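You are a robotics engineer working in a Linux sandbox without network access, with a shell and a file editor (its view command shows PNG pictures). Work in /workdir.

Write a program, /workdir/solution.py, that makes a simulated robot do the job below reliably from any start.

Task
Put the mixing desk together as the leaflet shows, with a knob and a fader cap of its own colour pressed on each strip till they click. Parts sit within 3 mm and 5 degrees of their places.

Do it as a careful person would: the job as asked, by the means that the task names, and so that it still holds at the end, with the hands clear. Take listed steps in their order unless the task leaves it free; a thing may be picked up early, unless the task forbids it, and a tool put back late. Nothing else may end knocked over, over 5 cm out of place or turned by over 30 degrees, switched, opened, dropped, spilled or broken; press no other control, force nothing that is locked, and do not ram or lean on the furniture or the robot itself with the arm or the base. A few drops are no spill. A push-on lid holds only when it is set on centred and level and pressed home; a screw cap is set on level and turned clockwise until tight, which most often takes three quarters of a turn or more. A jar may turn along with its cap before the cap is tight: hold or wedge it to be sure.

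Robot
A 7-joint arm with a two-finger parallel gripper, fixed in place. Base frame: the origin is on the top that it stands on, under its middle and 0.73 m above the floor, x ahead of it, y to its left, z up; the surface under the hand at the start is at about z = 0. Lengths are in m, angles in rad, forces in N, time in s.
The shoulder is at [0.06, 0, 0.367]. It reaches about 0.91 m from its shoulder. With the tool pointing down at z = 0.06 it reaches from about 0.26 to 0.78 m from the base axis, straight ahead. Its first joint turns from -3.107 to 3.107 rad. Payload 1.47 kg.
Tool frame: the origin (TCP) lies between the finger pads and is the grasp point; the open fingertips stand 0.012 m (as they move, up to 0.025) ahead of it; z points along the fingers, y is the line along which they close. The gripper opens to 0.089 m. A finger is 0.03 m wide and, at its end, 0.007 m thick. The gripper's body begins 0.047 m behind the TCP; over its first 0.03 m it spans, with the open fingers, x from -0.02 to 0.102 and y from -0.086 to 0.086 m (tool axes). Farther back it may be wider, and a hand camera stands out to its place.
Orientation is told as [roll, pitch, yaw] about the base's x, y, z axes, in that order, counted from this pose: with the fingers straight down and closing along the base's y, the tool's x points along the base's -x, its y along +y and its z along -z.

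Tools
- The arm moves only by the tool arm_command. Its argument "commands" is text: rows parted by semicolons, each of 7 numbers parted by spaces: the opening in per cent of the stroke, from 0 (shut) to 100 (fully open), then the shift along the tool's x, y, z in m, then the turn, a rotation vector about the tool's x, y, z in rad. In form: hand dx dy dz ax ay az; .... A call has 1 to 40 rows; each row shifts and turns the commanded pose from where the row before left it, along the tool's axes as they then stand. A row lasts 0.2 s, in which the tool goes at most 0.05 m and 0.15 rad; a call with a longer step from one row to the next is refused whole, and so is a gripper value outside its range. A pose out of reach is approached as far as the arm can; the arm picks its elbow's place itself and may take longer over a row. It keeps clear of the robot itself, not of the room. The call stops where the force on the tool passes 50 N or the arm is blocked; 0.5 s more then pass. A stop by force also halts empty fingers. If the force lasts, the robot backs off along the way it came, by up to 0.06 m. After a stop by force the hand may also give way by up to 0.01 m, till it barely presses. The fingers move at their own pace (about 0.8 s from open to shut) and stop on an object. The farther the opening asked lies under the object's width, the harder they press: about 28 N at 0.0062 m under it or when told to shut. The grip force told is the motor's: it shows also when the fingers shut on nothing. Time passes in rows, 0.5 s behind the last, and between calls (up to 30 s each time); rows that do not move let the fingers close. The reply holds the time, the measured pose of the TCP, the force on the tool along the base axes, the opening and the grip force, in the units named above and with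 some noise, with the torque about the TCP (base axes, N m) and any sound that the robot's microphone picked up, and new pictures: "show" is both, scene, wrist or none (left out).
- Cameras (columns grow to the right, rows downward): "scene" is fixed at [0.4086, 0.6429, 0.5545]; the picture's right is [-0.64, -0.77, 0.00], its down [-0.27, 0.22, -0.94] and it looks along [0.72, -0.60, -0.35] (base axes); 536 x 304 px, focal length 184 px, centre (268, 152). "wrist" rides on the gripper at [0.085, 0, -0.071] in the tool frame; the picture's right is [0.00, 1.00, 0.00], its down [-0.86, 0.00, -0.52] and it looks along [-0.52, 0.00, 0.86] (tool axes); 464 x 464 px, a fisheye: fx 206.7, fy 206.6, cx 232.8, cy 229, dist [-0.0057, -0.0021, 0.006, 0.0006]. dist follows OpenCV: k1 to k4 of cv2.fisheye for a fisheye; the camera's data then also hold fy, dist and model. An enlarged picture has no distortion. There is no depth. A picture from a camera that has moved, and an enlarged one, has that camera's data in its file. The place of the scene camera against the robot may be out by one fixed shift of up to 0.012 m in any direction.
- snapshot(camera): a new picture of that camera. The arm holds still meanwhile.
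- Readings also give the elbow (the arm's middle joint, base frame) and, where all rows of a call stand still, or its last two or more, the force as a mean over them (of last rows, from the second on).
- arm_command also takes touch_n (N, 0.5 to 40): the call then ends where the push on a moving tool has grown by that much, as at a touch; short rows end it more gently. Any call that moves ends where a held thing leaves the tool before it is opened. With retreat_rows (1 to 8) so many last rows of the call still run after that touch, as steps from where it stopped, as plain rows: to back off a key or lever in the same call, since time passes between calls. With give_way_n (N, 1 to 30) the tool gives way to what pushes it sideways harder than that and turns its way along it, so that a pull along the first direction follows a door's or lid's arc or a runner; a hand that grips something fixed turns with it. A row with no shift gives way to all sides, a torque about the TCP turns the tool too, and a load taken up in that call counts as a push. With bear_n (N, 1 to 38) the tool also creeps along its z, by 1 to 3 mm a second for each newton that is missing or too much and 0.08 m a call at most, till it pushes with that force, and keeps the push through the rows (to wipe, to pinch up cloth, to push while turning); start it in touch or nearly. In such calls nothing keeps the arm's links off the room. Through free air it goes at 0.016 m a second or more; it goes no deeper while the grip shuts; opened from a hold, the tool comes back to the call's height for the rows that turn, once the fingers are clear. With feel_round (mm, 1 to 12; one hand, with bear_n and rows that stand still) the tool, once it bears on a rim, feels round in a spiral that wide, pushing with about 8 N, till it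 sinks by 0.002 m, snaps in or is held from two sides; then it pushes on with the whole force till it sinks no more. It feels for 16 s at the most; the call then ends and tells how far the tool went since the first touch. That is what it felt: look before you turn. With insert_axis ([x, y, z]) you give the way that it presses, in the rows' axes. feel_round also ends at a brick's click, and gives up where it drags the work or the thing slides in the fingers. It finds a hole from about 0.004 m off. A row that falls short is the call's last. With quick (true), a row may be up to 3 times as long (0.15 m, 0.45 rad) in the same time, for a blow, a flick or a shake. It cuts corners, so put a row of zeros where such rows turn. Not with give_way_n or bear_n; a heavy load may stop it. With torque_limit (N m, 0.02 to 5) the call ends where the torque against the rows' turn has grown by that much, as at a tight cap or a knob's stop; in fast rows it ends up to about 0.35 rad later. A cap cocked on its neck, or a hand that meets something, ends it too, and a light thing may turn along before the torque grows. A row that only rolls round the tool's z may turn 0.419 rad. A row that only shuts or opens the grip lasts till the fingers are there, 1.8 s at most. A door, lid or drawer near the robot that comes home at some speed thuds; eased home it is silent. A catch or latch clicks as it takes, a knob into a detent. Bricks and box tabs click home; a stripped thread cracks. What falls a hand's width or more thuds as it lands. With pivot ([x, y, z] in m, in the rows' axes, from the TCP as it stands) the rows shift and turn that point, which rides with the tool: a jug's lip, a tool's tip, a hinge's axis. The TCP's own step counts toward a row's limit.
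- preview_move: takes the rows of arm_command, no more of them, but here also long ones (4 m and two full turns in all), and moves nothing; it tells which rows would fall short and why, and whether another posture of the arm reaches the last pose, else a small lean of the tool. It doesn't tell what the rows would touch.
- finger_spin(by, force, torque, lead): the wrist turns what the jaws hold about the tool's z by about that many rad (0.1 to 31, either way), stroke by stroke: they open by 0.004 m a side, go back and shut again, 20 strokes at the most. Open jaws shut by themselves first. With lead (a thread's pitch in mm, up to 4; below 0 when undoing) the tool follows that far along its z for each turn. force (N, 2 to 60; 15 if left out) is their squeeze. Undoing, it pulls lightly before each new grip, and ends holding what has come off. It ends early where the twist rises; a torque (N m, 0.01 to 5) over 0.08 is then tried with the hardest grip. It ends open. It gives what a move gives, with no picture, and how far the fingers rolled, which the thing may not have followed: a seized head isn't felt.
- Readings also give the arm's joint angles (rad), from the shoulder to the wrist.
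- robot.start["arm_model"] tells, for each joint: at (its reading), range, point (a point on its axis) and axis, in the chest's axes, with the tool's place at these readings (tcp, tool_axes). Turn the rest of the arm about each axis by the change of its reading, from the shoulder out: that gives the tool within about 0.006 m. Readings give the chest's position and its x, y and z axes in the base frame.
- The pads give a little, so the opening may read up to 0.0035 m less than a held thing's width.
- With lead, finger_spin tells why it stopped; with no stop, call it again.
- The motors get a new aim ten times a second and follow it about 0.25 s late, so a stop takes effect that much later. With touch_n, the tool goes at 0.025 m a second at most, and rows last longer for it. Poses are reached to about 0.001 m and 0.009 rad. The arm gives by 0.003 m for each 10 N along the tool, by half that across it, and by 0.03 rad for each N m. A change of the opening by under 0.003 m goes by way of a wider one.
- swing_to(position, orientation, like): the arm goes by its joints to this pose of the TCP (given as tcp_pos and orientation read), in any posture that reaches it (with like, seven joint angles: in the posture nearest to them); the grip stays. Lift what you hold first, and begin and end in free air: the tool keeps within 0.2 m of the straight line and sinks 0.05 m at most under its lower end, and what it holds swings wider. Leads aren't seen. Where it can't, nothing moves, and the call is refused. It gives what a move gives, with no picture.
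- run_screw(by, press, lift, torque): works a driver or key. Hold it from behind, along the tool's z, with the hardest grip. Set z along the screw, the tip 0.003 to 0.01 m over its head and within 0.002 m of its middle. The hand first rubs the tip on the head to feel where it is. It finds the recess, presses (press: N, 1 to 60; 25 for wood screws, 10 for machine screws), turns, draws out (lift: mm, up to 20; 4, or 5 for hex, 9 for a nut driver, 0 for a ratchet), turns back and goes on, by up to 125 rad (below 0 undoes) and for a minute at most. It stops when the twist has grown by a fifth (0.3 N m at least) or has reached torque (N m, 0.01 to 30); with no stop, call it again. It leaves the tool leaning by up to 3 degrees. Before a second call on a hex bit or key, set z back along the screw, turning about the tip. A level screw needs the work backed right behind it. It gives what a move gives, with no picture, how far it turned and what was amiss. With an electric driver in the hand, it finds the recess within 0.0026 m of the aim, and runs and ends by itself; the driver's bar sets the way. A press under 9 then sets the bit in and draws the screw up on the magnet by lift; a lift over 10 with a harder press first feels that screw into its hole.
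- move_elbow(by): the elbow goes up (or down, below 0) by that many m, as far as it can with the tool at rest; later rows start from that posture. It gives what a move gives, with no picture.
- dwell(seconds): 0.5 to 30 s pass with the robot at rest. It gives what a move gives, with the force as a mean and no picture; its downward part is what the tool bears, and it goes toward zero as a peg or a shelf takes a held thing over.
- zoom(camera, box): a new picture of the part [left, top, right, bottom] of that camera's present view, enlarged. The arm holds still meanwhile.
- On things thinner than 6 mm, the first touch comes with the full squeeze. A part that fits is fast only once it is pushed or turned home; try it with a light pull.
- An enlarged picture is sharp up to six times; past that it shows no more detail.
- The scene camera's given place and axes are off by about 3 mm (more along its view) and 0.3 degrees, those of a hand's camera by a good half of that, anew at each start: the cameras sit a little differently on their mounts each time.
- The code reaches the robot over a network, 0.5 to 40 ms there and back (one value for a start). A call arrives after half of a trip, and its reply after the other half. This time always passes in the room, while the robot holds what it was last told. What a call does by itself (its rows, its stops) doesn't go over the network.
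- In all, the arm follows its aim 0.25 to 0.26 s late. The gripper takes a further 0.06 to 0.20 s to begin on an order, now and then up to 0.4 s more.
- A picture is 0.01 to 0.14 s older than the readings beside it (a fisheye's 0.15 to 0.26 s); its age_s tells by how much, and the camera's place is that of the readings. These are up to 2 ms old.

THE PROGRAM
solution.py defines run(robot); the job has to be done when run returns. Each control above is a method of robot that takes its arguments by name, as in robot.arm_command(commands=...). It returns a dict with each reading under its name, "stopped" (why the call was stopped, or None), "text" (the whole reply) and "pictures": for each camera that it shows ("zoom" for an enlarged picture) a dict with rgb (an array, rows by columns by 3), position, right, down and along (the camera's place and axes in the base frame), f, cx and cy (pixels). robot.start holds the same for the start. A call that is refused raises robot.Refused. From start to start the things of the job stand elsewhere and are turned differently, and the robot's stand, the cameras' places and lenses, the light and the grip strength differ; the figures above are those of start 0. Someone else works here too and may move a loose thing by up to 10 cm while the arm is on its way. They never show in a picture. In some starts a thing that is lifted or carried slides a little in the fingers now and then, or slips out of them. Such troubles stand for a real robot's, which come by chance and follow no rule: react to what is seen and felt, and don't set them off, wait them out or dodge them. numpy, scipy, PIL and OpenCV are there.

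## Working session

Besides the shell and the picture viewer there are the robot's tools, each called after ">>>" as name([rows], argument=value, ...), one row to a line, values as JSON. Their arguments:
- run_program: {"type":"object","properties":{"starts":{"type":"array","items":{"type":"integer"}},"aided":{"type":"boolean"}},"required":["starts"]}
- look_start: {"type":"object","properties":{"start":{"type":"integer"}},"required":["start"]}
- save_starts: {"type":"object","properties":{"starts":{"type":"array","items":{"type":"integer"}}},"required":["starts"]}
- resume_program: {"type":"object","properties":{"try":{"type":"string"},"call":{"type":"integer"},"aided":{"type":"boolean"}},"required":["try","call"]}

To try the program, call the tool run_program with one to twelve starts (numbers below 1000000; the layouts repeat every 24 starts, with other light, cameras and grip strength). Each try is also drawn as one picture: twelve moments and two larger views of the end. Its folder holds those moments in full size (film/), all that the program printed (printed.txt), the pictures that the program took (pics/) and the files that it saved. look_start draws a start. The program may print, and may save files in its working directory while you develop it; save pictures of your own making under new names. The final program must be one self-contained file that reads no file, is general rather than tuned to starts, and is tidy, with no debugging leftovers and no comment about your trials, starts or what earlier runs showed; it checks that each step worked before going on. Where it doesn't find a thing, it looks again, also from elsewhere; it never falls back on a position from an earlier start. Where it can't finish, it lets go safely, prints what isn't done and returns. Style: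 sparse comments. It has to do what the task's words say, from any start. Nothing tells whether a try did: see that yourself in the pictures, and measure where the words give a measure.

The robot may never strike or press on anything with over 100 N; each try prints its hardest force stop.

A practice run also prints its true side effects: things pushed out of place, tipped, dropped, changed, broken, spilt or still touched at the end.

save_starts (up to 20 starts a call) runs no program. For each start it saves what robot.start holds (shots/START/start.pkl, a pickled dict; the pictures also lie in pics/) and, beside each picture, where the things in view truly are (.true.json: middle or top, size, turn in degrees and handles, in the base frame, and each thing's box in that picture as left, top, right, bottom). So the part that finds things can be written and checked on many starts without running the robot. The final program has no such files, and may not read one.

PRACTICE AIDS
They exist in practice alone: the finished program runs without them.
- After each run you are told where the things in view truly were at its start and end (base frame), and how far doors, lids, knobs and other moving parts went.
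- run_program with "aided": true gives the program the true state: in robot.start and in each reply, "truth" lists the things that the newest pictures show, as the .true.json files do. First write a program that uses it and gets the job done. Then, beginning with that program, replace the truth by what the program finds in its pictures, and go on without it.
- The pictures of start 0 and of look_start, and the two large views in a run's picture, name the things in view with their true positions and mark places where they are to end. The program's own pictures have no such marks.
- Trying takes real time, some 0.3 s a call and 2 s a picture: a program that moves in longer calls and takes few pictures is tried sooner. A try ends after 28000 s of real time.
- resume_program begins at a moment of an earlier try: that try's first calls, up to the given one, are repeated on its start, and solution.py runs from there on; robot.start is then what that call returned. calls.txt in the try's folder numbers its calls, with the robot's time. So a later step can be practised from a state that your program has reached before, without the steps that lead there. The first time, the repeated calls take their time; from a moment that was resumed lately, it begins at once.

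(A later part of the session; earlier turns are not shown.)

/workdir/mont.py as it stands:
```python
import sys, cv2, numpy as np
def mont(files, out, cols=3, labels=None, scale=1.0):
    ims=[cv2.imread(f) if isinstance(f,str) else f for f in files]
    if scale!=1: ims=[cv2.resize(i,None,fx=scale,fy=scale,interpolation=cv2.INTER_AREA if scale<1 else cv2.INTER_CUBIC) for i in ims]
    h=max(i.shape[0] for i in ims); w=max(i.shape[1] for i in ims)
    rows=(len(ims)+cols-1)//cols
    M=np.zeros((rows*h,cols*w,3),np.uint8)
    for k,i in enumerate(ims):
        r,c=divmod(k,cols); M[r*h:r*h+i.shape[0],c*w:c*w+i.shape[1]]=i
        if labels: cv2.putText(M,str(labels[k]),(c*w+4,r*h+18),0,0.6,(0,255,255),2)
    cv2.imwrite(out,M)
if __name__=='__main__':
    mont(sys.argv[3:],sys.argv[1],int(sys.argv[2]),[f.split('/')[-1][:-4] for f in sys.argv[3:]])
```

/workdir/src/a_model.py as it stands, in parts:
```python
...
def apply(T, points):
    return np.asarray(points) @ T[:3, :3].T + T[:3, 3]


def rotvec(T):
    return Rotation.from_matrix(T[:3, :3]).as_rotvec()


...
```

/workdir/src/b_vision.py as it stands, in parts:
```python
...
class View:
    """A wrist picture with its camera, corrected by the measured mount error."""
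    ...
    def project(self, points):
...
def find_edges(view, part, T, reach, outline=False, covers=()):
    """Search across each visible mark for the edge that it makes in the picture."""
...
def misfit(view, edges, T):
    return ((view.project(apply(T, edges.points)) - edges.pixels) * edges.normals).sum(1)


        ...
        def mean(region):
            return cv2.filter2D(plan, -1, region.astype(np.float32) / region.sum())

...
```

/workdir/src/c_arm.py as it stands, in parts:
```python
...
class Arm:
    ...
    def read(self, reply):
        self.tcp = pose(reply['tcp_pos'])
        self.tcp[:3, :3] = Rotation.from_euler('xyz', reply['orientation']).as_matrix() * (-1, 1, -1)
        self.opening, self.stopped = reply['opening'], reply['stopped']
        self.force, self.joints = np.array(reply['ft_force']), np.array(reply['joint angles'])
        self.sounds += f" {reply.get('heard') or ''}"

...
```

>>> run_program(starts=[1,2,3,5,6,9,10,11,12,16,19,7], aided=true)

```text
start 1: the program ran to its end; ended at 11 s after 12 calls; force stops 0; side effects: none; picture: runs/011_start1/film.png
truly, at the start (base frame, m): blue channel strip middle [0.505, -0.46, 0.032], turned 90.0 degrees; green channel strip middle [0.505, -0.375, 0.032], turned 90.0 degrees; yellow channel strip middle [0.505, 0.045, 0.032], turned 90.0 degrees; red channel strip middle [0.505, 0.13, 0.032], turned 90.0 degrees; yellow gain knob middle [0.662, -0.375, 0.02], turned 90.0 degrees; red gain knob middle [0.662, -0.435, 0.02], turned 90.0 degrees; blue gain knob middle [0.662, -0.255, 0.02], turned 90.0 degrees; green gain knob middle [0.662, -0.315, 0.02], turned 90.0 degrees; yellow fader cap middle [0.662, 0.105, 0.02], turned 90.0 degrees; red fader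 cap middle [0.662, 0.045, 0.02], turned 90.0 degrees; blue fader cap middle [0.662, -0.015, 0.02], turned 90.0 degrees; green fader cap middle [0.662, -0.075, 0.02], turned 90.0 degrees; small mixing desk frame middle [0.53, -0.165, 0.028], turned 90.0 degrees; mixer kit board middle [0.55, -0.165, 0.006], turned 90.0 degrees
truly, at the end (base frame, m): blue channel strip middle [0.505, -0.46, 0.032], turned 90.0 degrees; green channel strip middle [0.505, -0.375, 0.032], turned 90.0 degrees; yellow channel strip middle [0.505, 0.045, 0.032], turned 90.0 degrees; red channel strip middle [0.505, 0.13, 0.032], turned 90.0 degrees; yellow gain knob middle [0.662, -0.375, 0.02], turned 90.0 degrees; blue gain knob middle [0.662, -0.255, 0.02], turned 90.0 degrees; green gain knob middle [0.662, -0.315, 0.02], turned 90.0 degrees; yellow fader cap middle [0.662, 0.105, 0.02], turned 90.0 degrees; red fader cap middle [0.662, 0.045, 0.02], turned 90.0 degrees; blue fader cap middle [0.662, -0.015, 0.02], turned 90.0 degrees; green fader cap middle [0.662, -0.075, 0.02], turned 90.0 degrees; small mixing desk frame middle [0.53, -0.165, 0.028], turned 90.0 degrees; mixer kit board middle [0.55, -0.165, 0.006], turned 90.0 degrees; mixing desk leaflet middle [0.242, -0.263, 0.133], turned 90.0 degrees; repair board middle [0.503, -0.147, -0.159], turned 90.0 degrees
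   #1 arm_command [446.4 122.  359.7] [0. 0. 0.] F [-0.2, -0.2, 0.4] op 0.0888   
   #2 swing_to [543.2  87.2 360.1] [  -0.11    0.17 -180.02] F [-0.3, 0.0, 0.2] op 0.0888 {'position': [np.float64(0.5429689033536141), np.float64(0.08766281988947017), 0.36], 'orientation': [0, 0, 3.141592653589793], 'like': [np.float64(0.1600696283690142), 0.3, 0, 1.7, 0, 1.1, np.float64(0.1600696283690142)]}  
[ 0.18  0.05 -0.    1.89  0.    1.2   0.18]
   #3 arm_command [542.9  87.6 360.1] [  -0.11    0.17 -179.79] F [-0.4, 0.7, 0.1] op 0.0888   
   #4 snapshot {'camera': 'wrist'}
   #5 arm_command [ 547.9 -164.3  302. ] [   0.      0.23 -180.02] F [-0.1, -0.2, 0.9] op 0.0888   
   #6 snapshot {'camera': 'wrist'}
   #7 zoom {'camera': 'wrist', 'box': [134, 80, 331, 277]}
   #8 zoom {'camera': 'wrist', 'box': [229, 79, 411, 262]}
   #9 zoom {'camera': 'wrist', 'box': [54, 79, 237, 262]}
   #10 arm_command [ 530.6 -165.5  262.5] [  0.   -29.11 179.91] F [-1.1, 0.6, -0.4] op 0.0888   
   #11 snapshot {'camera': 'wrist'}
   #12 zoom {'camera': 'wrist', 'box': [126, 118, 338, 330]}
[-0.11  0.58 -0.23  1.43 -0.03  1.63 -0.32]

start 2: the program ran to its end; ended at 10 s after 12 calls; force stops 0; side effects: none; picture: runs/011_start2/film.png
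truly, at the start (base frame, m): blue channel strip middle [0.505, -0.46, 0.032], turned 90.0 degrees; green channel strip middle [0.505, -0.375, 0.032], turned 90.0 degrees; yellow channel strip middle [0.505, 0.045, 0.032], turned 90.0 degrees; red channel strip middle [0.505, 0.13, 0.032], turned 90.0 degrees; yellow gain knob middle [0.662, -0.375, 0.02], turned 90.0 degrees; red gain knob middle [0.662, -0.435, 0.02], turned 90.0 degrees; blue gain knob middle [0.662, -0.255, 0.02], turned 90.0 degrees; green gain knob middle [0.662, -0.315, 0.02], turned 90.0 degrees; yellow fader cap middle [0.662, 0.105, 0.02], turned 90.0 degrees; red fader cap middle [0.662, 0.045, 0.02], turned 90.0 degrees; blue fader cap middle [0.662, -0.015, 0.02], turned 90.0 degrees; green fader cap middle [0.662, -0.075, 0.02], turned 90.0 degrees; mixing desk leaflet middle [0.325, -0.118, 0.14], turned 88.0 degrees; small mixing desk frame middle [0.53, -0.165, 0.028], turned 90.0 degrees; mixer kit board middle [0.55, -0.165, 0.006], turned 90.0 degrees
truly, at the end (base frame, m): blue channel strip middle [0.505, -0.46, 0.032], turned 90.0 degrees; green channel strip middle [0.505, -0.375, 0.032], turned 90.0 degrees; yellow channel strip middle [0.505, 0.045, 0.032], turned 90.0 degrees; red channel strip middle [0.505, 0.13, 0.032], turned 90.0 degrees; yellow gain knob middle [0.662, -0.375, 0.02], turned 90.0 degrees; red gain knob middle [0.662, -0.435, 0.02], turned 90.0 degrees; blue gain knob middle [0.662, -0.255, 0.02], turned 90.0 degrees; green gain knob middle [0.662, -0.315, 0.02], turned 90.0 degrees; yellow fader cap middle [0.662, 0.105, 0.02], turned 90.0 degrees; red fader cap middle [0.662, 0.045, 0.02], turned 90.0 degrees; blue fader cap middle [0.662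, -0.015, 0.02], turned 90.0 degrees; green fader cap middle [0.662, -0.075, 0.02], turned 90.0 degrees; small mixing desk frame middle [0.53, -0.165, 0.028], turned 90.0 degrees; mixer kit board middle [0.55, -0.165, 0.006], turned 90.0 degrees; mixing desk leaflet middle [0.325, -0.118, 0.14], turned 88.0 degrees
   #1 arm_command [ 345.2 -125.1  360. ] [0. 0. 0.] F [-0.2, 0.9, 0.1] op 0.0887   
   #2 swing_to [ 538.6 -113.8  359.6] [   0.     -0.17 -179.79] F [0.2, -0.2, -0.5] op 0.0887 {'position': [np.float64(0.5380762585099967), np.float64(-0.11390320464272814), 0.36], 'orientation': [0, 0, 3.141592653589793], 'like': [np.float64(-0.2086064222183523), 0.3, 0, 1.7, 0, 1.1, np.float64(-0.2086064222183523)]}  
[-0.18  0.06 -0.06  1.88  0.    1.21 -0.24]
   #3 arm_command [ 538.5 -113.9  359.8] [   0.     -0.17 -179.91] F [0.0, -0.6, -0.6] op 0.0887   
   #4 snapshot {'camera': 'wrist'}
   #5 arm_command [ 549.2 -165.8  302.5] [  0.11   0.06 179.79] F [-0.4, 0.1, -0.4] op 0.0887   
   #6 snapshot {'camera': 'wrist'}
   #7 zoom {'camera': 'wrist', 'box': [132, 80, 329, 277]}
   #8 zoom {'camera': 'wrist', 'box': [227, 80, 410, 262]}
   #9 zoom {'camera': 'wrist', 'box': [52, 80, 235, 263]}
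   #10 arm_command [ 530.6 -164.   262.1] [   0.    -28.3  -179.91] F [-0.2, -0.1, 0.1] op 0.0887   
   #11 snapshot {'camera': 'wrist'}
   #12 zoom {'camera': 'wrist', 'box': [126, 118, 338, 331]}
[-0.19  0.56 -0.11  1.45 -0.08  1.61 -0.28]

start 3: the program ran to its end; ended at 11 s after 12 calls; force stops 0; side effects: none; picture: runs/011_start3/film.png
truly, at the start (base frame, m): blue channel strip middle [0.555, -0.51, 0.032], turned 90.0 degrees; green channel strip middle [0.555, -0.425, 0.032], turned 90.0 degrees; yellow channel strip middle [0.555, -0.005, 0.032], turned 90.0 degrees; red channel strip middle [0.555, 0.08, 0.032], turned 90.0 degrees; yellow gain knob middle [0.712, -0.425, 0.02], turned 90.0 degrees; red gain knob middle [0.712, -0.485, 0.02], turned 90.0 degrees; blue gain knob middle [0.712, -0.305, 0.02], turned 90.0 degrees; green gain knob middle [0.712, -0.365, 0.02], turned 90.0 degrees; yellow fader cap middle [0.712, 0.055, 0.02], turned 90.0 degrees; blue fader cap middle [0.712, -0.065, 0.02], turned 90.0 degrees; green fader cap middle [0.712, -0.125, 0.02], turned 90.0 degrees; small mixing desk frame middle [0.58, -0.215, 0.028], turned 90.0 degrees; mixer kit board middle [0.6, -0.215, 0.006], turned 90.0 degrees; mixing desk leaflet middle [0.272, -0.286, 0.133], turned 99.0 degrees
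truly, at the end (base frame, m): blue channel strip middle [0.555, -0.51, 0.032], turned 90.0 degrees; green channel strip middle [0.555, -0.425, 0.032], turned 90.0 degrees; yellow channel strip middle [0.555, -0.005, 0.032], turned 90.0 degrees; red channel strip middle [0.555, 0.08, 0.032], turned 90.0 degrees; yellow gain knob middle [0.712, -0.425, 0.02], turned 90.0 degrees; red gain knob middle [0.712, -0.485, 0.02], turned 90.0 degrees; blue gain knob middle [0.712, -0.305, 0.02], turned 90.0 degrees; green gain knob middle [0.712, -0.365, 0.02], turned 90.0 degrees; yellow fader cap middle [0.712, 0.055, 0.02], turned 90.0 degrees; red fader cap middle [0.712, -0.005, 0.02], turned 90.0 degrees; blue fader cap middle [0.712, -0.065, 0.02], turned 90.0 degrees; green fader cap middle [0.712, -0.125, 0.02], turned 90.0 degrees; small mixing desk frame middle [0.58, -0.215, 0.028], turned 90.0 degrees; mixer kit board middle [0.6, -0.215, 0.006], turned 90.0 degrees; mixing desk leaflet middle [0.272, -0.286, 0.133], turned 99.0 degrees
   #1 arm_command [ 495.6 -200.8  361. ] [0. 0. 0.] F [0.6, 0.1, 0.1] op 0.0889   
   #2 swing_to [ 535.7 -125.9  359.6] [  -0.11   -0.23 -179.91] F [0.2, -0.1, 0.0] op 0.0889 {'position': [np.float64(0.5353945328383368), np.float64(-0.12590748272767258), 0.36], 'orientation': [0, 0, 3.141592653589793], 'like': [np.float64(-0.23097084579049465), 0.3, 0, 1.7, 0, 1.1, np.float64(-0.23097084579049465)]}  
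[-0.26  0.06 -0.    1.88  0.    1.21 -0.26]
   #3 arm_command [ 535.6 -126.1  359.7] [ -0.11  -0.23 180.02] F [0.6, -0.5, -0.2] op 0.0889   
   #4 snapshot {'camera': 'wrist'}
   #5 arm_command [ 600.5 -214.   302.1] [   0.23    0.11 -179.91] F [0.6, -0.3, 0.0] op 0.0889   
   #6 snapshot {'camera': 'wrist'}
   #7 zoom {'camera': 'wrist', 'box': [134, 82, 330, 278]}
   #8 zoom {'camera': 'wrist', 'box': [228, 81, 410, 263]}
   #9 zoom {'camera': 'wrist', 'box': [53, 81, 236, 263]}
   #10 arm_command [ 579.7 -215.4  262.5] [  0.11 -28.48 179.91] F [0.2, -0.3, 0.4] op 0.0889   
   #11 snapshot {'camera': 'wrist'}
   #12 zoom {'camera': 'wrist', 'box': [126, 119, 338, 331]}
[-0.28  0.85 -0.09  0.97 -0.1   1.79 -0.35]

start 5: the program ran to its end; ended at 10 s after 12 calls; force stops 0; side effects: none; picture: runs/011_start5/film.png
truly, at the start (base frame, m): blue channel strip middle [0.505, -0.46, 0.032], turned 90.0 degrees; green channel strip middle [0.505, -0.375, 0.032], turned 90.0 degrees; yellow channel strip middle [0.505, 0.045, 0.032], turned 90.0 degrees; red channel strip middle [0.505, 0.13, 0.032], turned 90.0 degrees; yellow gain knob middle [0.662, -0.375, 0.02], turned 90.0 degrees; red gain knob middle [0.662, -0.435, 0.02], turned 90.0 degrees; blue gain knob middle [0.662, -0.255, 0.02], turned 90.0 degrees; green gain knob middle [0.662, -0.315, 0.02], turned 90.0 degrees; yellow fader cap middle [0.662, 0.105, 0.02], turned 90.0 degrees; red fader cap middle [0.662, 0.045, 0.02], turned 90.0 degrees; blue fader cap middle [0.662, -0.015, 0.02], turned 90.0 degrees; green fader cap middle [0.662, -0.075, 0.02], turned 90.0 degrees; small mixing desk frame middle [0.53, -0.165, 0.028], turned 90.0 degrees; mixing desk leaflet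 middle [0.243, -0.252, 0.133], turned 91.0 degrees; mixer kit board middle [0.55, -0.165, 0.006], turned 90.0 degrees
truly, at the end (base frame, m): blue channel strip middle [0.505, -0.46, 0.032], turned 90.0 degrees; green channel strip middle [0.505, -0.375, 0.032], turned 90.0 degrees; yellow channel strip middle [0.505, 0.045, 0.032], turned 90.0 degrees; red channel strip middle [0.505, 0.13, 0.032], turned 90.0 degrees; yellow gain knob middle [0.662, -0.375, 0.02], turned 90.0 degrees; red gain knob middle [0.662, -0.435, 0.02], turned 90.0 degrees; blue gain knob middle [0.662, -0.255, 0.02], turned 90.0 degrees; green gain knob middle [0.662, -0.315, 0.02], turned 90.0 degrees; yellow fader cap middle [0.662, 0.105, 0.02], turned 90.0 degrees; red fader cap middle [0.662, 0.045, 0.02], turned 90.0 degrees; blue fader cap middle [0.662, -0.015, 0.02], turned 90.0 degrees; green fader cap middle [0.662, -0.075, 0.02], turned 90.0 degrees; small mixing desk frame middle [0.53, -0.165, 0.028], turned 90.0 degrees; mixer kit board middle [0.55, -0.165, 0.006], turned 90.0 degrees; mixing desk leaflet middle [0.243, -0.252, 0.133], turned 91.0 degrees
   #1 arm_command [ 441.5 -139.1  360.4] [ 0.   -0.11  0.11] F [-0.4, -0.4, 0.1] op 0.089   
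   #2 swing_to [ 540.8 -100.   359.3] [   0.11   -0.11 -179.91] F [-0.3, 0.5, -0.5] op 0.089 {'position': [np.float64(0.5408031321093275), np.float64(-0.10015973392906599), 0.36], 'orientation': [0, 0, 3.141592653589793], 'like': [np.float64(-0.18313049320143077), 0.3, 0, 1.7, 0, 1.1, np.float64(-0.18313049320143077)]}  
[-0.23  0.05  0.02  1.89 -0.    1.2  -0.2 ]
   #3 arm_command [ 540.5 -100.3  359.6] [  0.     0.   179.91] F [0.7, 0.1, -0.6] op 0.089   
   #4 snapshot {'camera': 'wrist'}
   #5 arm_command [ 549.2 -165.4  302.2] [  0.     0.   179.91] F [0.5, 0.7, 0.2] op 0.089   
   #6 snapshot {'camera': 'wrist'}
   #7 zoom {'camera': 'wrist', 'box': [134, 80, 331, 277]}
   #8 zoom {'camera': 'wrist', 'box': [228, 80, 411, 262]}
   #9 zoom {'camera': 'wrist', 'box': [54, 80, 236, 263]}
   #10 arm_command [ 530.4 -163.9  262.5] [  -0.29  -28.59 -179.79] F [-0.7, 0.2, 0.2] op 0.089   
   #11 snapshot {'camera': 'wrist'}
   #12 zoom {'camera': 'wrist', 'box': [126, 119, 339, 331]}
[-0.24  0.56 -0.04  1.44 -0.11  1.62 -0.26]

start 6: the program ran to its end; ended at 10 s after 12 calls; force stops 0; side effects: none; picture: runs/011_start6/film.png
truly, at the start (base frame, m): blue channel strip middle [0.455, -0.01, 0.032], turned 90.0 degrees; green channel strip middle [0.455, 0.075, 0.032], turned 90.0 degrees; yellow channel strip middle [0.455, 0.495, 0.032], turned 90.0 degrees; red channel strip middle [0.455, 0.58, 0.032], turned 90.0 degrees; yellow gain knob middle [0.612, 0.075, 0.02], turned 90.0 degrees; red gain knob middle [0.612, 0.015, 0.02], turned 90.0 degrees; blue gain knob middle [0.612, 0.195, 0.02], turned 90.0 degrees; green gain knob middle [0.612, 0.135, 0.02], turned 90.0 degrees; yellow fader cap middle [0.612, 0.555, 0.02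], turned 90.0 degrees; red fader cap middle [0.612, 0.495, 0.02], turned 90.0 degrees; blue fader cap middle [0.612, 0.435, 0.02], turned 90.0 degrees; green fader cap middle [0.612, 0.375, 0.02], turned 90.0 degrees; mixing desk leaflet middle [0.19, 0.383, 0.133], turned 97.0 degrees; small mixing desk frame middle [0.48, 0.285, 0.028], turned 90.0 degrees
truly, at the end (base frame, m): blue channel strip middle [0.455, -0.01, 0.032], turned 90.0 degrees; green channel strip middle [0.455, 0.075, 0.032], turned 90.0 degrees; yellow channel strip middle [0.455, 0.495, 0.032], turned 90.0 degrees; red channel strip middle [0.455, 0.58, 0.032], turned 90.0 degrees; yellow gain knob middle [0.612, 0.075, 0.02], turned 90.0 degrees; blue gain knob middle [0.612, 0.195, 0.02], turned 90.0 degrees; green gain knob middle [0.612, 0.135, 0.02], turned 90.0 degrees; yellow fader cap middle [0.612, 0.555, 0.02], turned 90.0 degrees; red fader cap middle [0.612, 0.495, 0.02], turned 90.0 degrees; blue fader cap middle [0.612, 0.435, 0.02], turned 90.0 degrees; green fader cap middle [0.612, 0.375, 0.02], turned 90.0 degrees; small mixing desk frame middle [0.48, 0.285, 0.028], turned 90.0 degrees; mixer kit board middle [0.5, 0.285, 0.006], turned 90.0 degrees; mixing desk leaflet middle [0.19, 0.383, 0.133], turned 97.0 degrees
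   #1 arm_command [147.5 339.2 361. ] [0. 0. 0.] F [0.0, -0.2, -0.4] op 0.0889   
   #2 swing_to [422.2 352.7 359.7] [  0.17  -0.11 179.79] F [1.0, 0.6, -0.5] op 0.0889 {'position': [np.float64(0.4219469436120939), np.float64(0.35278998962047164), 0.36], 'orientation': [0, 0, 3.141592653589793], 'like': [np.float64(0.696369052317368), 0.3, 0, 1.7, 0, 1.1, np.float64(0.696369052317368)]}  
[ 0.68  0.1   0.09  1.82 -0.01  1.22  0.79]
   #3 arm_command [422.2 352.7 359.6] [  0.17   0.   179.91] F [-0.2, 0.0, -0.7] op 0.0889   
   #4 snapshot {'camera': 'wrist'}
   #5 arm_command [501.6 285.2 301.8] [  -0.11   -0.17 -179.97] F [-0.5, 0.4, 0.7] op 0.0889   
   #6 snapshot {'camera': 'wrist'}
   #7 zoom {'camera': 'wrist', 'box': [135, 81, 332, 278]}
   #8 zoom {'camera': 'wrist', 'box': [229, 80, 412, 263]}
   #9 zoom {'camera': 'wrist', 'box': [54, 80, 237, 263]}
   #10 arm_command [479.5 285.9 262.2] [  -0.11  -28.59 -180.02] F [-0.5, -0.5, -0.3] op 0.0889   
   #11 snapshot {'camera': 'wrist'}
   #12 zoom {'camera': 'wrist', 'box': [126, 118, 339, 330]}
[0.4  0.55 0.12 1.47 0.17 1.56 0.47]

start 9: the program ran to its end; ended at 11 s after 12 calls; force stops 0; side effects: none; picture: runs/011_start9/film.png
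truly, at the start (base frame, m): blue channel strip middle [0.505, -0.46, 0.032], turned 90.0 degrees; green channel strip middle [0.505, -0.375, 0.032], turned 90.0 degrees; yellow channel strip middle [0.505, 0.045, 0.032], turned 90.0 degrees; red channel strip middle [0.505, 0.13, 0.032], turned 90.0 degrees; yellow gain knob middle [0.662, -0.375, 0.02], turned 90.0 degrees; red gain knob middle [0.662, -0.435, 0.02], turned 90.0 degrees; blue gain knob middle [0.662, -0.255, 0.02], turned 90.0 degrees; green gain knob middle [0.662, -0.315, 0.02], turned 90.0 degrees; yellow fader cap middle [0.662, 0.105, 0.02], turned 90.0 degrees; red fader cap middle [0.662, 0.045, 0.02], turned 90.0 degrees; blue fader cap middle [0.662, -0.015, 0.02], turned 90.0 degrees; green fader cap middle [0.662, -0.075, 0.02], turned 90.0 degrees; mixing desk leaflet middle [0.281, -0.105, 0.133], turned 92.0 degrees; small mixing desk frame middle [0.53, -0.165, 0.028], turned 90.0 degrees
truly, at the end (base frame, m): blue channel strip middle [0.505, -0.46, 0.032], turned 90.0 degrees; green channel strip middle [0.505, -0.375, 0.032], turned 90.0 degrees; yellow channel strip middle [0.505, 0.045, 0.032], turned 90.0 degrees; red channel strip middle [0.505, 0.13, 0.032], turned 90.0 degrees; yellow gain knob middle [0.662, -0.375, 0.02], turned 90.0 degrees; red gain knob middle [0.662, -0.435, 0.02], turned 90.0 degrees; blue gain knob middle [0.662, -0.255, 0.02], turned 90.0 degrees; green gain knob middle [0.662, -0.315, 0.02], turned 90.0 degrees; yellow fader cap middle [0.662, 0.105, 0.02], turned 90.0 degrees; red fader cap middle [0.662, 0.045, 0.02], turned 90.0 degrees; blue fader cap middle [0.662, -0.015, 0.02], turned 90.0 degrees; green fader cap middle [0.662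, -0.075, 0.02], turned 90.0 degrees; small mixing desk frame middle [0.53, -0.165, 0.028], turned 90.0 degrees; mixer kit board middle [0.55, -0.165, 0.006], turned 90.0 degrees; mixing desk leaflet middle [0.281, -0.105, 0.133], turned 92.0 degrees
   #1 arm_command [ 210.9 -304.4  360.3] [0. 0. 0.] F [0.0, -0.1, 0.9] op 0.0887   
   #2 swing_to [ 460.3 -300.4  360. ] [  0.     0.23 179.91] F [-0.2, -0.3, -0.2] op 0.0887 {'position': [np.float64(0.46037495828504393), np.float64(-0.3009234085013064), 0.36], 'orientation': [0, 0, 3.141592653589793], 'like': [np.float64(-0.5789358082659489), 0.3, 0, 1.7, 0, 1.1, np.float64(-0.5789358082659489)]}  
[-0.43  0.08 -0.22  1.85  0.02  1.21 -0.66]
   #3 arm_command [ 460.  -300.5  360.1] [  0.     0.23 179.91] F [-0.5, 0.6, -0.1] op 0.0887   
   #4 snapshot {'camera': 'wrist'}
   #5 arm_command [ 549.3 -165.5  301.9] [   0.11   -0.11 -179.79] F [0.5, -0.5, 0.0] op 0.0887   
   #6 snapshot {'camera': 'wrist'}
   #7 zoom {'camera': 'wrist', 'box': [133, 80, 330, 277]}
   #8 zoom {'camera': 'wrist', 'box': [227, 80, 411, 263]}
   #9 zoom {'camera': 'wrist', 'box': [53, 80, 235, 262]}
   #10 arm_command [ 529.8 -164.3  261.6] [ -0.23 -28.71 179.79] F [-0.5, 0.7, 0.1] op 0.0887   
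   #11 snapshot {'camera': 'wrist'}
   #12 zoom {'camera': 'wrist', 'box': [126, 119, 338, 331]}
[-0.21  0.56 -0.09  1.44 -0.09  1.62 -0.27]

start 10: the program ran to its end; ended at 11 s after 12 calls; force stops 0; side effects: none; picture: runs/011_start10/film.png
truly, at the start (base frame, m): blue channel strip middle [0.555, -0.51, 0.032], turned 90.0 degrees; green channel strip middle [0.555, -0.425, 0.032], turned 90.0 degrees; yellow channel strip middle [0.555, -0.005, 0.032], turned 90.0 degrees; red channel strip middle [0.555, 0.08, 0.032], turned 90.0 degrees; yellow gain knob middle [0.712, -0.425, 0.02], turned 90.0 degrees; red gain knob middle [0.712, -0.485, 0.02], turned 90.0 degrees; blue gain knob middle [0.712, -0.305, 0.02], turned 90.0 degrees; green gain knob middle [0.712, -0.365, 0.02], turned 90.0 degrees; yellow fader cap middle [0.712, 0.055, 0.02], turned 90.0 degrees; red fader cap middle [0.712, -0.005, 0.02], turned 90.0 degrees; blue fader cap middle [0.712, -0.065, 0.02], turned 90.0 degrees; green fader cap middle [0.712, -0.125, 0.02], turned 90.0 degrees
truly, at the end (base frame, m): blue channel strip middle [0.555, -0.51, 0.032], turned 90.0 degrees; green channel strip middle [0.555, -0.425, 0.032], turned 90.0 degrees; yellow channel strip middle [0.555, -0.005, 0.032], turned 90.0 degrees; red channel strip middle [0.555, 0.08, 0.032], turned 90.0 degrees; yellow gain knob middle [0.712, -0.425, 0.02], turned 90.0 degrees; red gain knob middle [0.712, -0.485, 0.02], turned 90.0 degrees; blue gain knob middle [0.712, -0.305, 0.02], turned 90.0 degrees; green gain knob middle [0.712, -0.365, 0.02], turned 90.0 degrees; yellow fader cap middle [0.712, 0.055, 0.02], turned 90.0 degrees; red fader cap middle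 [0.712, -0.005, 0.02], turned 90.0 degrees; blue fader cap middle [0.712, -0.065, 0.02], turned 90.0 degrees; green fader cap middle [0.712, -0.125, 0.02], turned 90.0 degrees; small mixing desk frame middle [0.58, -0.215, 0.028], turned 90.0 degrees; mixer kit board middle [0.6, -0.215, 0.006], turned 90.0 degrees; mixing desk leaflet middle [0.275, -0.287, 0.133], turned 96.0 degrees
   #1 arm_command [370.  125.3 359.1] [0. 0. 0.] F [0.0, -0.3, -0.8] op 0.0886   
   #2 swing_to [539.2 106.7 360.5] [  0.11   0.11 179.91] F [-0.5, 0.5, 0.4] op 0.0886 {'position': [np.float64(0.5394783710883996), np.float64(0.10706580746348034), 0.36], 'orientation': [0, 0, 3.141592653589793], 'like': [np.float64(0.1959160114872285), 0.3, 0, 1.7, 0, 1.1, np.float64(0.1959160114872285)]}  
[ 0.13  0.05  0.09  1.89 -0.01  1.2   0.23]
   #3 arm_command [539.4 106.6 360.4] [  0.11   0.11 179.97] F [-0.2, -0.2, 0.1] op 0.0886   
   #4 snapshot {'camera': 'wrist'}
   #5 arm_command [ 551.8 -163.8  300.9] [  0.     0.   179.97] F [-0.5, -0.4, 0.1] op 0.0886   
   #6 snapshot {'camera': 'wrist'}
   #7 zoom {'camera': 'wrist', 'box': [135, 82, 332, 279]}
   #8 zoom {'camera': 'wrist', 'box': [229, 82, 412, 264]}
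   #9 zoom {'camera': 'wrist', 'box': [54, 81, 237, 264]}
   #10 arm_command [ 528.2 -165.5  262.6] [  -0.17  -28.53 -179.97] F [-0.4, -0.1, 0.1] op 0.0886   
   #11 snapshot {'camera': 'wrist'}
   #12 zoom {'camera': 'wrist', 'box': [126, 119, 339, 331]}
[-0.15  0.56 -0.17  1.46 -0.06  1.61 -0.3 ]

start 11: the program ran to its end; ended at 10 s after 12 calls; force stops 0; side effects: none; picture: runs/011_start11/film.png
truly, at the start (base frame, m): blue channel strip middle [0.555, -0.51, 0.032], turned 90.0 degrees; green channel strip middle [0.555, -0.425, 0.032], turned 90.0 degrees; yellow channel strip middle [0.555, -0.005, 0.032], turned 90.0 degrees; red channel strip middle [0.555, 0.08, 0.032], turned 90.0 degrees; yellow gain knob middle [0.712, -0.425, 0.02], turned 90.0 degrees; red gain knob middle [0.712, -0.485, 0.02], turned 90.0 degrees; green fader cap middle [0.712, -0.125, 0.02], turned 90.0 degrees; mixing desk leaflet middle [0.284, -0.276, 0.133], turned 100.0 degrees
truly, at the end (base frame, m): blue channel strip middle [0.555, -0.51, 0.032], turned 90.0 degrees; green channel strip middle [0.555, -0.425, 0.032], turned 90.0 degrees; yellow channel strip middle [0.555, -0.005, 0.032], turned 90.0 degrees; red channel strip middle [0.555, 0.08, 0.032], turned 90.0 degrees; yellow gain knob middle [0.712, -0.425, 0.02], turned 90.0 degrees; blue gain knob middle [0.712, -0.305, 0.02], turned 90.0 degrees; green gain knob middle [0.712, -0.365, 0.02], turned 90.0 degrees; red fader cap middle [0.712, -0.005, 0.02], turned 90.0 degrees; blue fader cap middle [0.712, -0.065, 0.02], turned 90.0 degrees; green fader cap middle [0.712, -0.125, 0.02], turned 90.0 degrees; small mixing desk frame middle [0.58, -0.215, 0.028],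 turned 90.0 degrees; mixer kit board middle [0.6, -0.215, 0.006], turned 90.0 degrees; mixing desk leaflet middle [0.284, -0.276, 0.133], turned 100.0 degrees
   #1 arm_command [ 185.2 -345.8  359.2] [0. 0. 0.] F [-1.0, -0.6, -0.4] op 0.0889   
   #2 swing_to [ 439.3 -331.8  359.9] [  -0.11   -0.11 -179.74] F [0.3, 0.2, -0.7] op 0.0889 {'position': [np.float64(0.4386902194769213), np.float64(-0.33173919173846594), 0.36], 'orientation': [0, 0, 3.141592653589793], 'like': [np.float64(-0.6474597040496128), 0.3, 0, 1.7, 0, 1.1, np.float64(-0.6474597040496128)]}  
[-0.64  0.1  -0.08  1.83  0.01  1.22 -0.73]
   #3 arm_command [ 439.2 -331.7  359.9] [  -0.17   -0.11 -179.79] F [0.1, 0.6, 0.0] op 0.0889   
   #4 snapshot {'camera': 'wrist'}
   #5 arm_command [ 599.4 -215.   301.4] [  0.11   0.29 179.79] F [0.2, 1.1, -1.3] op 0.0889   
   #6 snapshot {'camera': 'wrist'}
   #7 zoom {'camera': 'wrist', 'box': [134, 82, 330, 279]}
   #8 zoom {'camera': 'wrist', 'box': [229, 81, 411, 263]}
   #9 zoom {'camera': 'wrist', 'box': [53, 82, 237, 265]}
   #10 arm_command [ 580.7 -216.   261.8] [  0.11 -28.71 179.91] F [0.0, -0.3, 0.3] op 0.0889   
   #11 snapshot {'camera': 'wrist'}
   #12 zoom {'camera': 'wrist', 'box': [127, 119, 339, 331]}
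[-0.32  0.86 -0.01  0.95 -0.15  1.81 -0.32]

start 12: the program ran to its end; ended at 10 s after 12 calls; force stops 0; side effects: none; picture: runs/011_start12/film.png
truly, at the start (base frame, m): blue channel strip middle [0.555, -0.51, 0.032], turned 90.0 degrees; green channel strip middle [0.555, -0.425, 0.032], turned 90.0 degrees; yellow channel strip middle [0.555, -0.005, 0.032], turned 90.0 degrees; red channel strip middle [0.555, 0.08, 0.032], turned 90.0 degrees; yellow gain knob middle [0.712, -0.425, 0.02], turned 90.0 degrees; red gain knob middle [0.712, -0.485, 0.02], turned 90.0 degrees; blue gain knob middle [0.712, -0.305, 0.02], turned 90.0 degrees; green gain knob middle [0.712, -0.365, 0.02], turned 90.0 degrees; yellow fader cap middle [0.712, 0.055, 0.02], turned 90.0 degrees; red fader cap middle [0.712, -0.005, 0.02], turned 90.0 degrees; blue fader cap middle [0.712, -0.065, 0.02], turned 90.0 degrees; green fader cap middle [0.712, -0.125, 0.02], turned 90.0 degrees; mixing desk leaflet middle [0.309, -0.175, 0.133], turned 82.0 degrees; small mixing desk frame middle [0.58, -0.215, 0.028], turned 90.0 degrees; mixer kit board middle [0.6, -0.215, 0.006], turned 90.0 degrees
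truly, at the end (base frame, m): blue channel strip middle [0.555, -0.51, 0.032], turned 90.0 degrees; green channel strip middle [0.555, -0.425, 0.032], turned 90.0 degrees; yellow channel strip middle [0.555, -0.005, 0.032], turned 90.0 degrees; red channel strip middle [0.555, 0.08, 0.032], turned 90.0 degrees; yellow gain knob middle [0.712, -0.425, 0.02], turned 90.0 degrees; red gain knob middle [0.712, -0.485, 0.02], turned 90.0 degrees; blue gain knob middle [0.712, -0.305, 0.02], turned 90.0 degrees; green gain knob middle [0.712, -0.365, 0.02], turned 90.0 degrees; yellow fader cap middle [0.712, 0.055, 0.02], turned 90.0 degrees; red fader cap middle [0.712, -0.005, 0.02], turned 90.0 degrees; blue fader cap middle [0.712, -0.065, 0.02], turned 90.0 degrees; green fader cap middle [0.712, -0.125, 0.02], turned 90.0 degrees; small mixing desk frame middle [0.58, -0.215, 0.028], turned 90.0 degrees; mixer kit board middle [0.6, -0.215, 0.006], turned 90.0 degrees; mixing desk leaflet middle [0.309, -0.175, 0.133], turned 82.0 degrees; repair board middle [0.553, -0.197, -0.159], turned 90.0 degrees
   #1 arm_command [ 382.8 -291.   360.3] [0. 0. 0.] F [-0.2, 0.6, 0.7] op 0.0888   
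   #2 swing_to [ 508.7 -209.2  359.8] [  -0.11   -0.11 -179.97] F [0.2, -0.4, -0.3] op 0.0888 {'position': [np.float64(0.508701279863905), np.float64(-0.20910047313390998), 0.36], 'orientation': [0, 0, 3.141592653589793], 'like': [np.float64(-0.38999379756258573), 0.3, 0, 1.7, 0, 1.1, np.float64(-0.38999379756258573)]}  
[-0.24  0.07 -0.21  1.87  0.02  1.21 -0.45]
   #3 arm_command [ 508.7 -209.1  359.7] [ -0.11   0.   179.91] F [-0.9, 0.6, 0.0] op 0.0888   
   #4 snapshot {'camera': 'wrist'}
   #5 arm_command [ 600.1 -214.3  301.5] [ -0.11   0.   179.91] F [-0.1, 0.3, 0.1] op 0.0888   
   #6 snapshot {'camera': 'wrist'}
   #7 zoom {'camera': 'wrist', 'box': [134, 81, 331, 278]}
   #8 zoom {'camera': 'wrist', 'box': [229, 80, 412, 263]}
   #9 zoom {'camera': 'wrist', 'box': [54, 80, 237, 263]}
   #10 arm_command [ 580.4 -215.9  262.7] [   0.17  -28.82 -179.79] F [0.1, 0.1, -0.7] op 0.0888   
   #11 snapshot {'camera': 'wrist'}
   #12 zoom {'camera': 'wrist', 'box': [126, 118, 338, 331]}
[-0.22  0.86 -0.2   0.96 -0.04  1.8  -0.39]

start 16: the program ran to its end; ended at 10 s after 12 calls; force stops 0; side effects: none; picture: runs/011_start16/film.png
truly, at the start (base frame, m): blue channel strip middle [0.505, -0.46, 0.032], turned 90.0 degrees; green channel strip middle [0.505, -0.375, 0.032], turned 90.0 degrees; yellow channel strip middle [0.505, 0.045, 0.032], turned 90.0 degrees; red channel strip middle [0.505, 0.13, 0.032], turned 90.0 degrees; yellow gain knob middle [0.662, -0.375, 0.02], turned 90.0 degrees; red gain knob middle [0.662, -0.435, 0.02], turned 90.0 degrees; blue gain knob middle [0.662, -0.255, 0.02], turned 90.0 degrees; green gain knob middle [0.662, -0.315, 0.02], turned 90.0 degrees; yellow fader cap middle [0.662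, 0.105, 0.02], turned 90.0 degrees; red fader cap middle [0.662, 0.045, 0.02], turned 90.0 degrees; blue fader cap middle [0.662, -0.015, 0.02], turned 90.0 degrees; green fader cap middle [0.662, -0.075, 0.02], turned 90.0 degrees; small mixing desk frame middle [0.53, -0.165, 0.028], turned 90.0 degrees; mixer kit board middle [0.55, -0.165, 0.006], turned 90.0 degrees
truly, at the end (base frame, m): blue channel strip middle [0.505, -0.46, 0.032], turned 90.0 degrees; green channel strip middle [0.505, -0.375, 0.032], turned 90.0 degrees; yellow channel strip middle [0.505, 0.045, 0.032], turned 90.0 degrees; red channel strip middle [0.505, 0.13, 0.032], turned 90.0 degrees; yellow gain knob middle [0.662, -0.375, 0.02], turned 90.0 degrees; red gain knob middle [0.662, -0.435, 0.02], turned 90.0 degrees; blue gain knob middle [0.662, -0.255, 0.02], turned 90.0 degrees; green gain knob middle [0.662, -0.315, 0.02], turned 90.0 degrees; red fader cap middle [0.662, 0.045, 0.02], turned 90.0 degrees; blue fader cap middle [0.662, -0.015, 0.02], turned 90.0 degrees; green fader cap middle [0.662, -0.075, 0.02], turned 90.0 degrees; small mixing desk frame middle [0.53, -0.165, 0.028], turned 90.0 degrees; mixer kit board middle [0.55, -0.165, 0.006], turned 90.0 degrees; mixing desk leaflet middle [0.287, -0.34, 0.133], turned 90.0 degrees
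   #1 arm_command [457.2  65.4 361. ] [0. 0. 0.] F [1.1, -0.1, 0.5] op 0.0889   
   #2 swing_to [548.1  46.9 359.3] [ -0.11   0.   179.91] F [0.0, 1.1, 0.5] op 0.0889 {'position': [np.float64(0.5480027022530971), np.float64(0.04682988707335702), 0.36], 'orientation': [0, 0, 3.141592653589793], 'like': [np.float64(0.08524846608846734), 0.3, 0, 1.7, 0, 1.1, np.float64(0.08524846608846734)]}  
[0.08 0.05 0.01 1.89 0.   1.2  0.1 ]
   #3 arm_command [547.8  47.  359.8] [  0.     0.   179.91] F [-1.0, 0.7, -0.5] op 0.0889   
   #4 snapshot {'camera': 'wrist'}
   #5 arm_command [ 550.4 -164.7  304.3] [  0.     0.   179.91] F [0.1, 0.6, -0.1] op 0.0889   
   #6 snapshot {'camera': 'wrist'}
   #7 zoom {'camera': 'wrist', 'box': [135, 81, 331, 277]}
   #8 zoom {'camera': 'wrist', 'box': [229, 81, 411, 262]}
   #9 zoom {'camera': 'wrist', 'box': [55, 80, 237, 263]}
   #10 arm_command [ 529.9 -165.7  259.8] [   0.11  -28.59 -179.79] F [0.6, 0.0, -0.6] op 0.0889   
   #11 snapshot {'camera': 'wrist'}
   #12 zoom {'camera': 'wrist', 'box': [127, 119, 339, 331]}
[-0.14  0.57 -0.18  1.45 -0.06  1.61 -0.31]

start 19: the program ran to its end; ended at 10 s after 12 calls; force stops 0; side effects: none; picture: runs/011_start19/film.png
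truly, at the start (base frame, m): blue channel strip middle [0.555, -0.51, 0.032], turned 90.0 degrees; green channel strip middle [0.555, -0.425, 0.032], turned 90.0 degrees; yellow channel strip middle [0.555, -0.005, 0.032], turned 90.0 degrees; red channel strip middle [0.555, 0.08, 0.032], turned 90.0 degrees; yellow gain knob middle [0.712, -0.425, 0.02], turned 90.0 degrees; red gain knob middle [0.712, -0.485, 0.02], turned 90.0 degrees; blue gain knob middle [0.712, -0.305, 0.02], turned 90.0 degrees; green gain knob middle [0.712, -0.365, 0.02], turned 90.0 degrees; yellow fader cap middle [0.712, 0.055, 0.02], turned 90.0 degrees; red fader cap middle [0.712, -0.005, 0.02], turned 90.0 degrees; blue fader cap middle [0.712, -0.065, 0.02], turned 90.0 degrees; green fader cap middle [0.712, -0.125, 0.02], turned 90.0 degrees; mixing desk leaflet middle [0.279, -0.3, 0.133], turned 79.0 degrees; small mixing desk frame middle [0.58, -0.215, 0.028], turned 90.0 degrees; mixer kit board middle [0.6, -0.215, 0.006], turned 90.0 degrees
truly, at the end (base frame, m): blue channel strip middle [0.555, -0.51, 0.032], turned 90.0 degrees; green channel strip middle [0.555, -0.425, 0.032], turned 90.0 degrees; yellow channel strip middle [0.555, -0.005, 0.032], turned 90.0 degrees; red channel strip middle [0.555, 0.08, 0.032], turned 90.0 degrees; yellow gain knob middle [0.712, -0.425, 0.02], turned 90.0 degrees; red gain knob middle [0.712, -0.485, 0.02], turned 90.0 degrees; blue gain knob middle [0.712, -0.305, 0.02], turned 90.0 degrees; green gain knob middle [0.712, -0.365, 0.02], turned 90.0 degrees; yellow fader cap middle [0.712, 0.055, 0.02], turned 90.0 degrees; red fader cap middle [0.712, -0.005, 0.02], turned 90.0 degrees; blue fader cap middle [0.712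, -0.065, 0.02], turned 90.0 degrees; green fader cap middle [0.712, -0.125, 0.02], turned 90.0 degrees; small mixing desk frame middle [0.58, -0.215, 0.028], turned 90.0 degrees; mixer kit board middle [0.6, -0.215, 0.006], turned 90.0 degrees; mixing desk leaflet middle [0.279, -0.3, 0.133], turned 79.0 degrees
   #1 arm_command [ 348.2 -316.6  360. ] [0. 0. 0.] F [-0.2, -0.2, 1.5] op 0.089   
   #2 swing_to [ 497.2 -235.8  360. ] [  -0.11    0.   -179.79] F [0.1, 0.3, 0.6] op 0.089 {'position': [np.float64(0.4969695407945806), np.float64(-0.23562953024275998), 0.36], 'orientation': [0, 0, 3.141592653589793], 'like': [np.float64(-0.4427404925771126), 0.3, 0, 1.7, 0, 1.1, np.float64(-0.4427404925771126)]}  
[-0.37  0.07 -0.13  1.86  0.01  1.21 -0.51]
   #3 arm_command [ 497.  -235.9  360. ] [  -0.11    0.   -180.02] F [-0.2, 0.7, 0.2] op 0.089   
   #4 snapshot {'camera': 'wrist'}
   #5 arm_command [ 599.3 -214.8  300.9] [  -0.11    0.   -180.02] F [0.5, -0.5, -0.3] op 0.089   
   #6 snapshot {'camera': 'wrist'}
   #7 zoom {'camera': 'wrist', 'box': [134, 80, 332, 278]}
   #8 zoom {'camera': 'wrist', 'box': [229, 80, 412, 263]}
   #9 zoom {'camera': 'wrist', 'box': [54, 80, 237, 264]}
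   #10 arm_command [ 580.2 -215.6  262.5] [   0.23  -28.53 -179.79] F [-1.7, -0.1, 0.3] op 0.089   
   #11 snapshot {'camera': 'wrist'}
   #12 zoom {'camera': 'wrist', 'box': [127, 119, 339, 331]}
[-0.26  0.85 -0.11  0.97 -0.09  1.79 -0.36]

start 7: the program ran to its end; ended at 10 s after 12 calls; force stops 0; side effects: none; picture: runs/011_start7/film.png
truly, at the start (base frame, m): blue channel strip middle [0.505, -0.46, 0.032], turned 90.0 degrees; green channel strip middle [0.505, -0.375, 0.032], turned 90.0 degrees; red channel strip middle [0.505, 0.13, 0.032], turned 90.0 degrees; yellow gain knob middle [0.662, -0.375, 0.02], turned 90.0 degrees; red gain knob middle [0.662, -0.435, 0.02], turned 90.0 degrees; green gain knob middle [0.662, -0.315, 0.02], turned 90.0 degrees; yellow fader cap middle [0.662, 0.105, 0.02], turned 90.0 degrees; mixing desk leaflet middle [0.567, -0.099, 0.069], turned 156.0 degrees; small mixing desk frame middle [0.53, -0.165, 0.028], turned 90.0 degrees; mixer kit board middle [0.55, -0.165, 0.006], turned 90.0 degrees
truly, at the end (base frame, m): blue channel strip middle [0.505, -0.46, 0.032], turned 90.0 degrees; green channel strip middle [0.505, -0.375, 0.032], turned 90.0 degrees; red channel strip middle [0.505, 0.13, 0.032], turned 90.0 degrees; yellow gain knob middle [0.662, -0.375, 0.02], turned 90.0 degrees; red gain knob middle [0.662, -0.435, 0.02], turned 90.0 degrees; green gain knob middle [0.662, -0.315, 0.02], turned 90.0 degrees; red fader cap middle [0.662, 0.045, 0.02], turned 90.0 degrees; mixing desk leaflet middle [0.567, -0.099, 0.069], turned 156.0 degrees; small mixing desk frame middle [0.53, -0.165, 0.028], turned 90.0 degrees; mixer kit board middle [0.55, -0.165,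 0.006], turned 90.0 degrees
   #1 arm_command [ 401.4 -230.   359.8] [0. 0. 0.] F [0.3, 1.3, 0.2] op 0.0883   
   #2 swing_to [ 523.8 -168.9  360. ] [   0.06   -0.23 -180.02] F [0.6, -0.9, -1.2] op 0.0883 {'position': [np.float64(0.5234138386424001), np.float64(-0.16893180138040192), 0.36], 'orientation': [0, 0, 3.141592653589793], 'like': [np.float64(-0.3121954809709223), 0.3, 0, 1.7, 0, 1.1, np.float64(-0.3121954809709223)]}  
[-0.46  0.06  0.11  1.87 -0.01  1.21 -0.34]
   #3 arm_command [ 523.6 -169.1  359.9] [  0.06  -0.23 179.91] F [0.7, 0.0, 0.8] op 0.0883   
   #4 snapshot {'camera': 'wrist'}
   #5 arm_command [ 549.2 -164.6  301.8] [ -0.23   0.23 179.91] F [0.2, -1.2, -0.2] op 0.0883   
   #6 snapshot {'camera': 'wrist'}
   #7 zoom {'camera': 'wrist', 'box': [135, 81, 332, 278]}
   #8 zoom {'camera': 'wrist', 'box': [230, 81, 412, 263]}
   #9 zoom {'camera': 'wrist', 'box': [55, 81, 238, 263]}
   #10 arm_command [ 530.4 -165.3  263. ] [  0.52 -28.48 179.91] F [-0.1, -0.4, 0.4] op 0.0883   
   #11 snapshot {'camera': 'wrist'}
   #12 zoom {'camera': 'wrist', 'box': [127, 119, 339, 331]}
[-0.39  0.56  0.17  1.44 -0.21  1.63 -0.19]
```

```bash
cd /workdir && cat > off.py <<'EOF'
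import pickle, time, sys, glob, os
exec(open('/workdir/src/a_model.py').read()+open('/workdir/src/b_vision.py').read())
from mont import mont
np.set_printoptions(precision=2,suppress=True,linewidth=200)
def tcp_of(d):
    T=np.eye(4); T[:3,:3]=Rotation.from_euler('xyz',d['orientation']).as_matrix()@np.diag([-1.,1,-1]); T[:3,3]=d['tcp_pos']; return T
def D(run,n): return pickle.load(open(f'/workdir/runs/{run}/r{n:03d}.pkl','rb'))
def raw(run,n):
    p=D(run,n)['pictures']; return (p.get('wrist') or p['zoom'])['rgb'][:,:,::-1].copy()
def V(run,n,mount=np.zeros(6),g=np.ones(3)):
    d=D(run,n); p=d['pictures']; return View(p.get('wrist') or p['zoom'],tcp_of(d),d['opening'],mount,np.array(g))
def show(T): return None if T is None else np.r_[T[:3,3]*1e3,np.degrees(rotvec(T))]
def pic(v,k=1): return cv2.resize(np.clip(v.rgb[:,:,::-1]*(90/v.light.mean()),0,255).astype(np.uint8),None,fx=k,fy=k,interpolation=cv2.INTER_CUBIC)
def draw(v,part,T,outline=False,covers=(),k=1,im=None):
    im=pic(v,k) if im is None else im
    e=find_edges(v,part,T,0.5e-3,outline,covers); r=misfit(v,e,T)
    for u,ok in zip(v.project(apply(T,e.points)),e.found&(abs(r)<1.5)): cv2.circle(im,tuple(((u+.5)*k-.5).round().astype(int)),1,(255,255,0) if ok else (255,0,255),-1)
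    return im
EOF
python3 - <<'EOF'
import sys; sys.path.insert(0,'/workdir')
from off import *
mont([raw(f'011_start{s}',n) for s in (2,6,10) for n in (4,7,8,12)],'/workdir/v/a.png',4)
EOF
```

```text
(no output)
```

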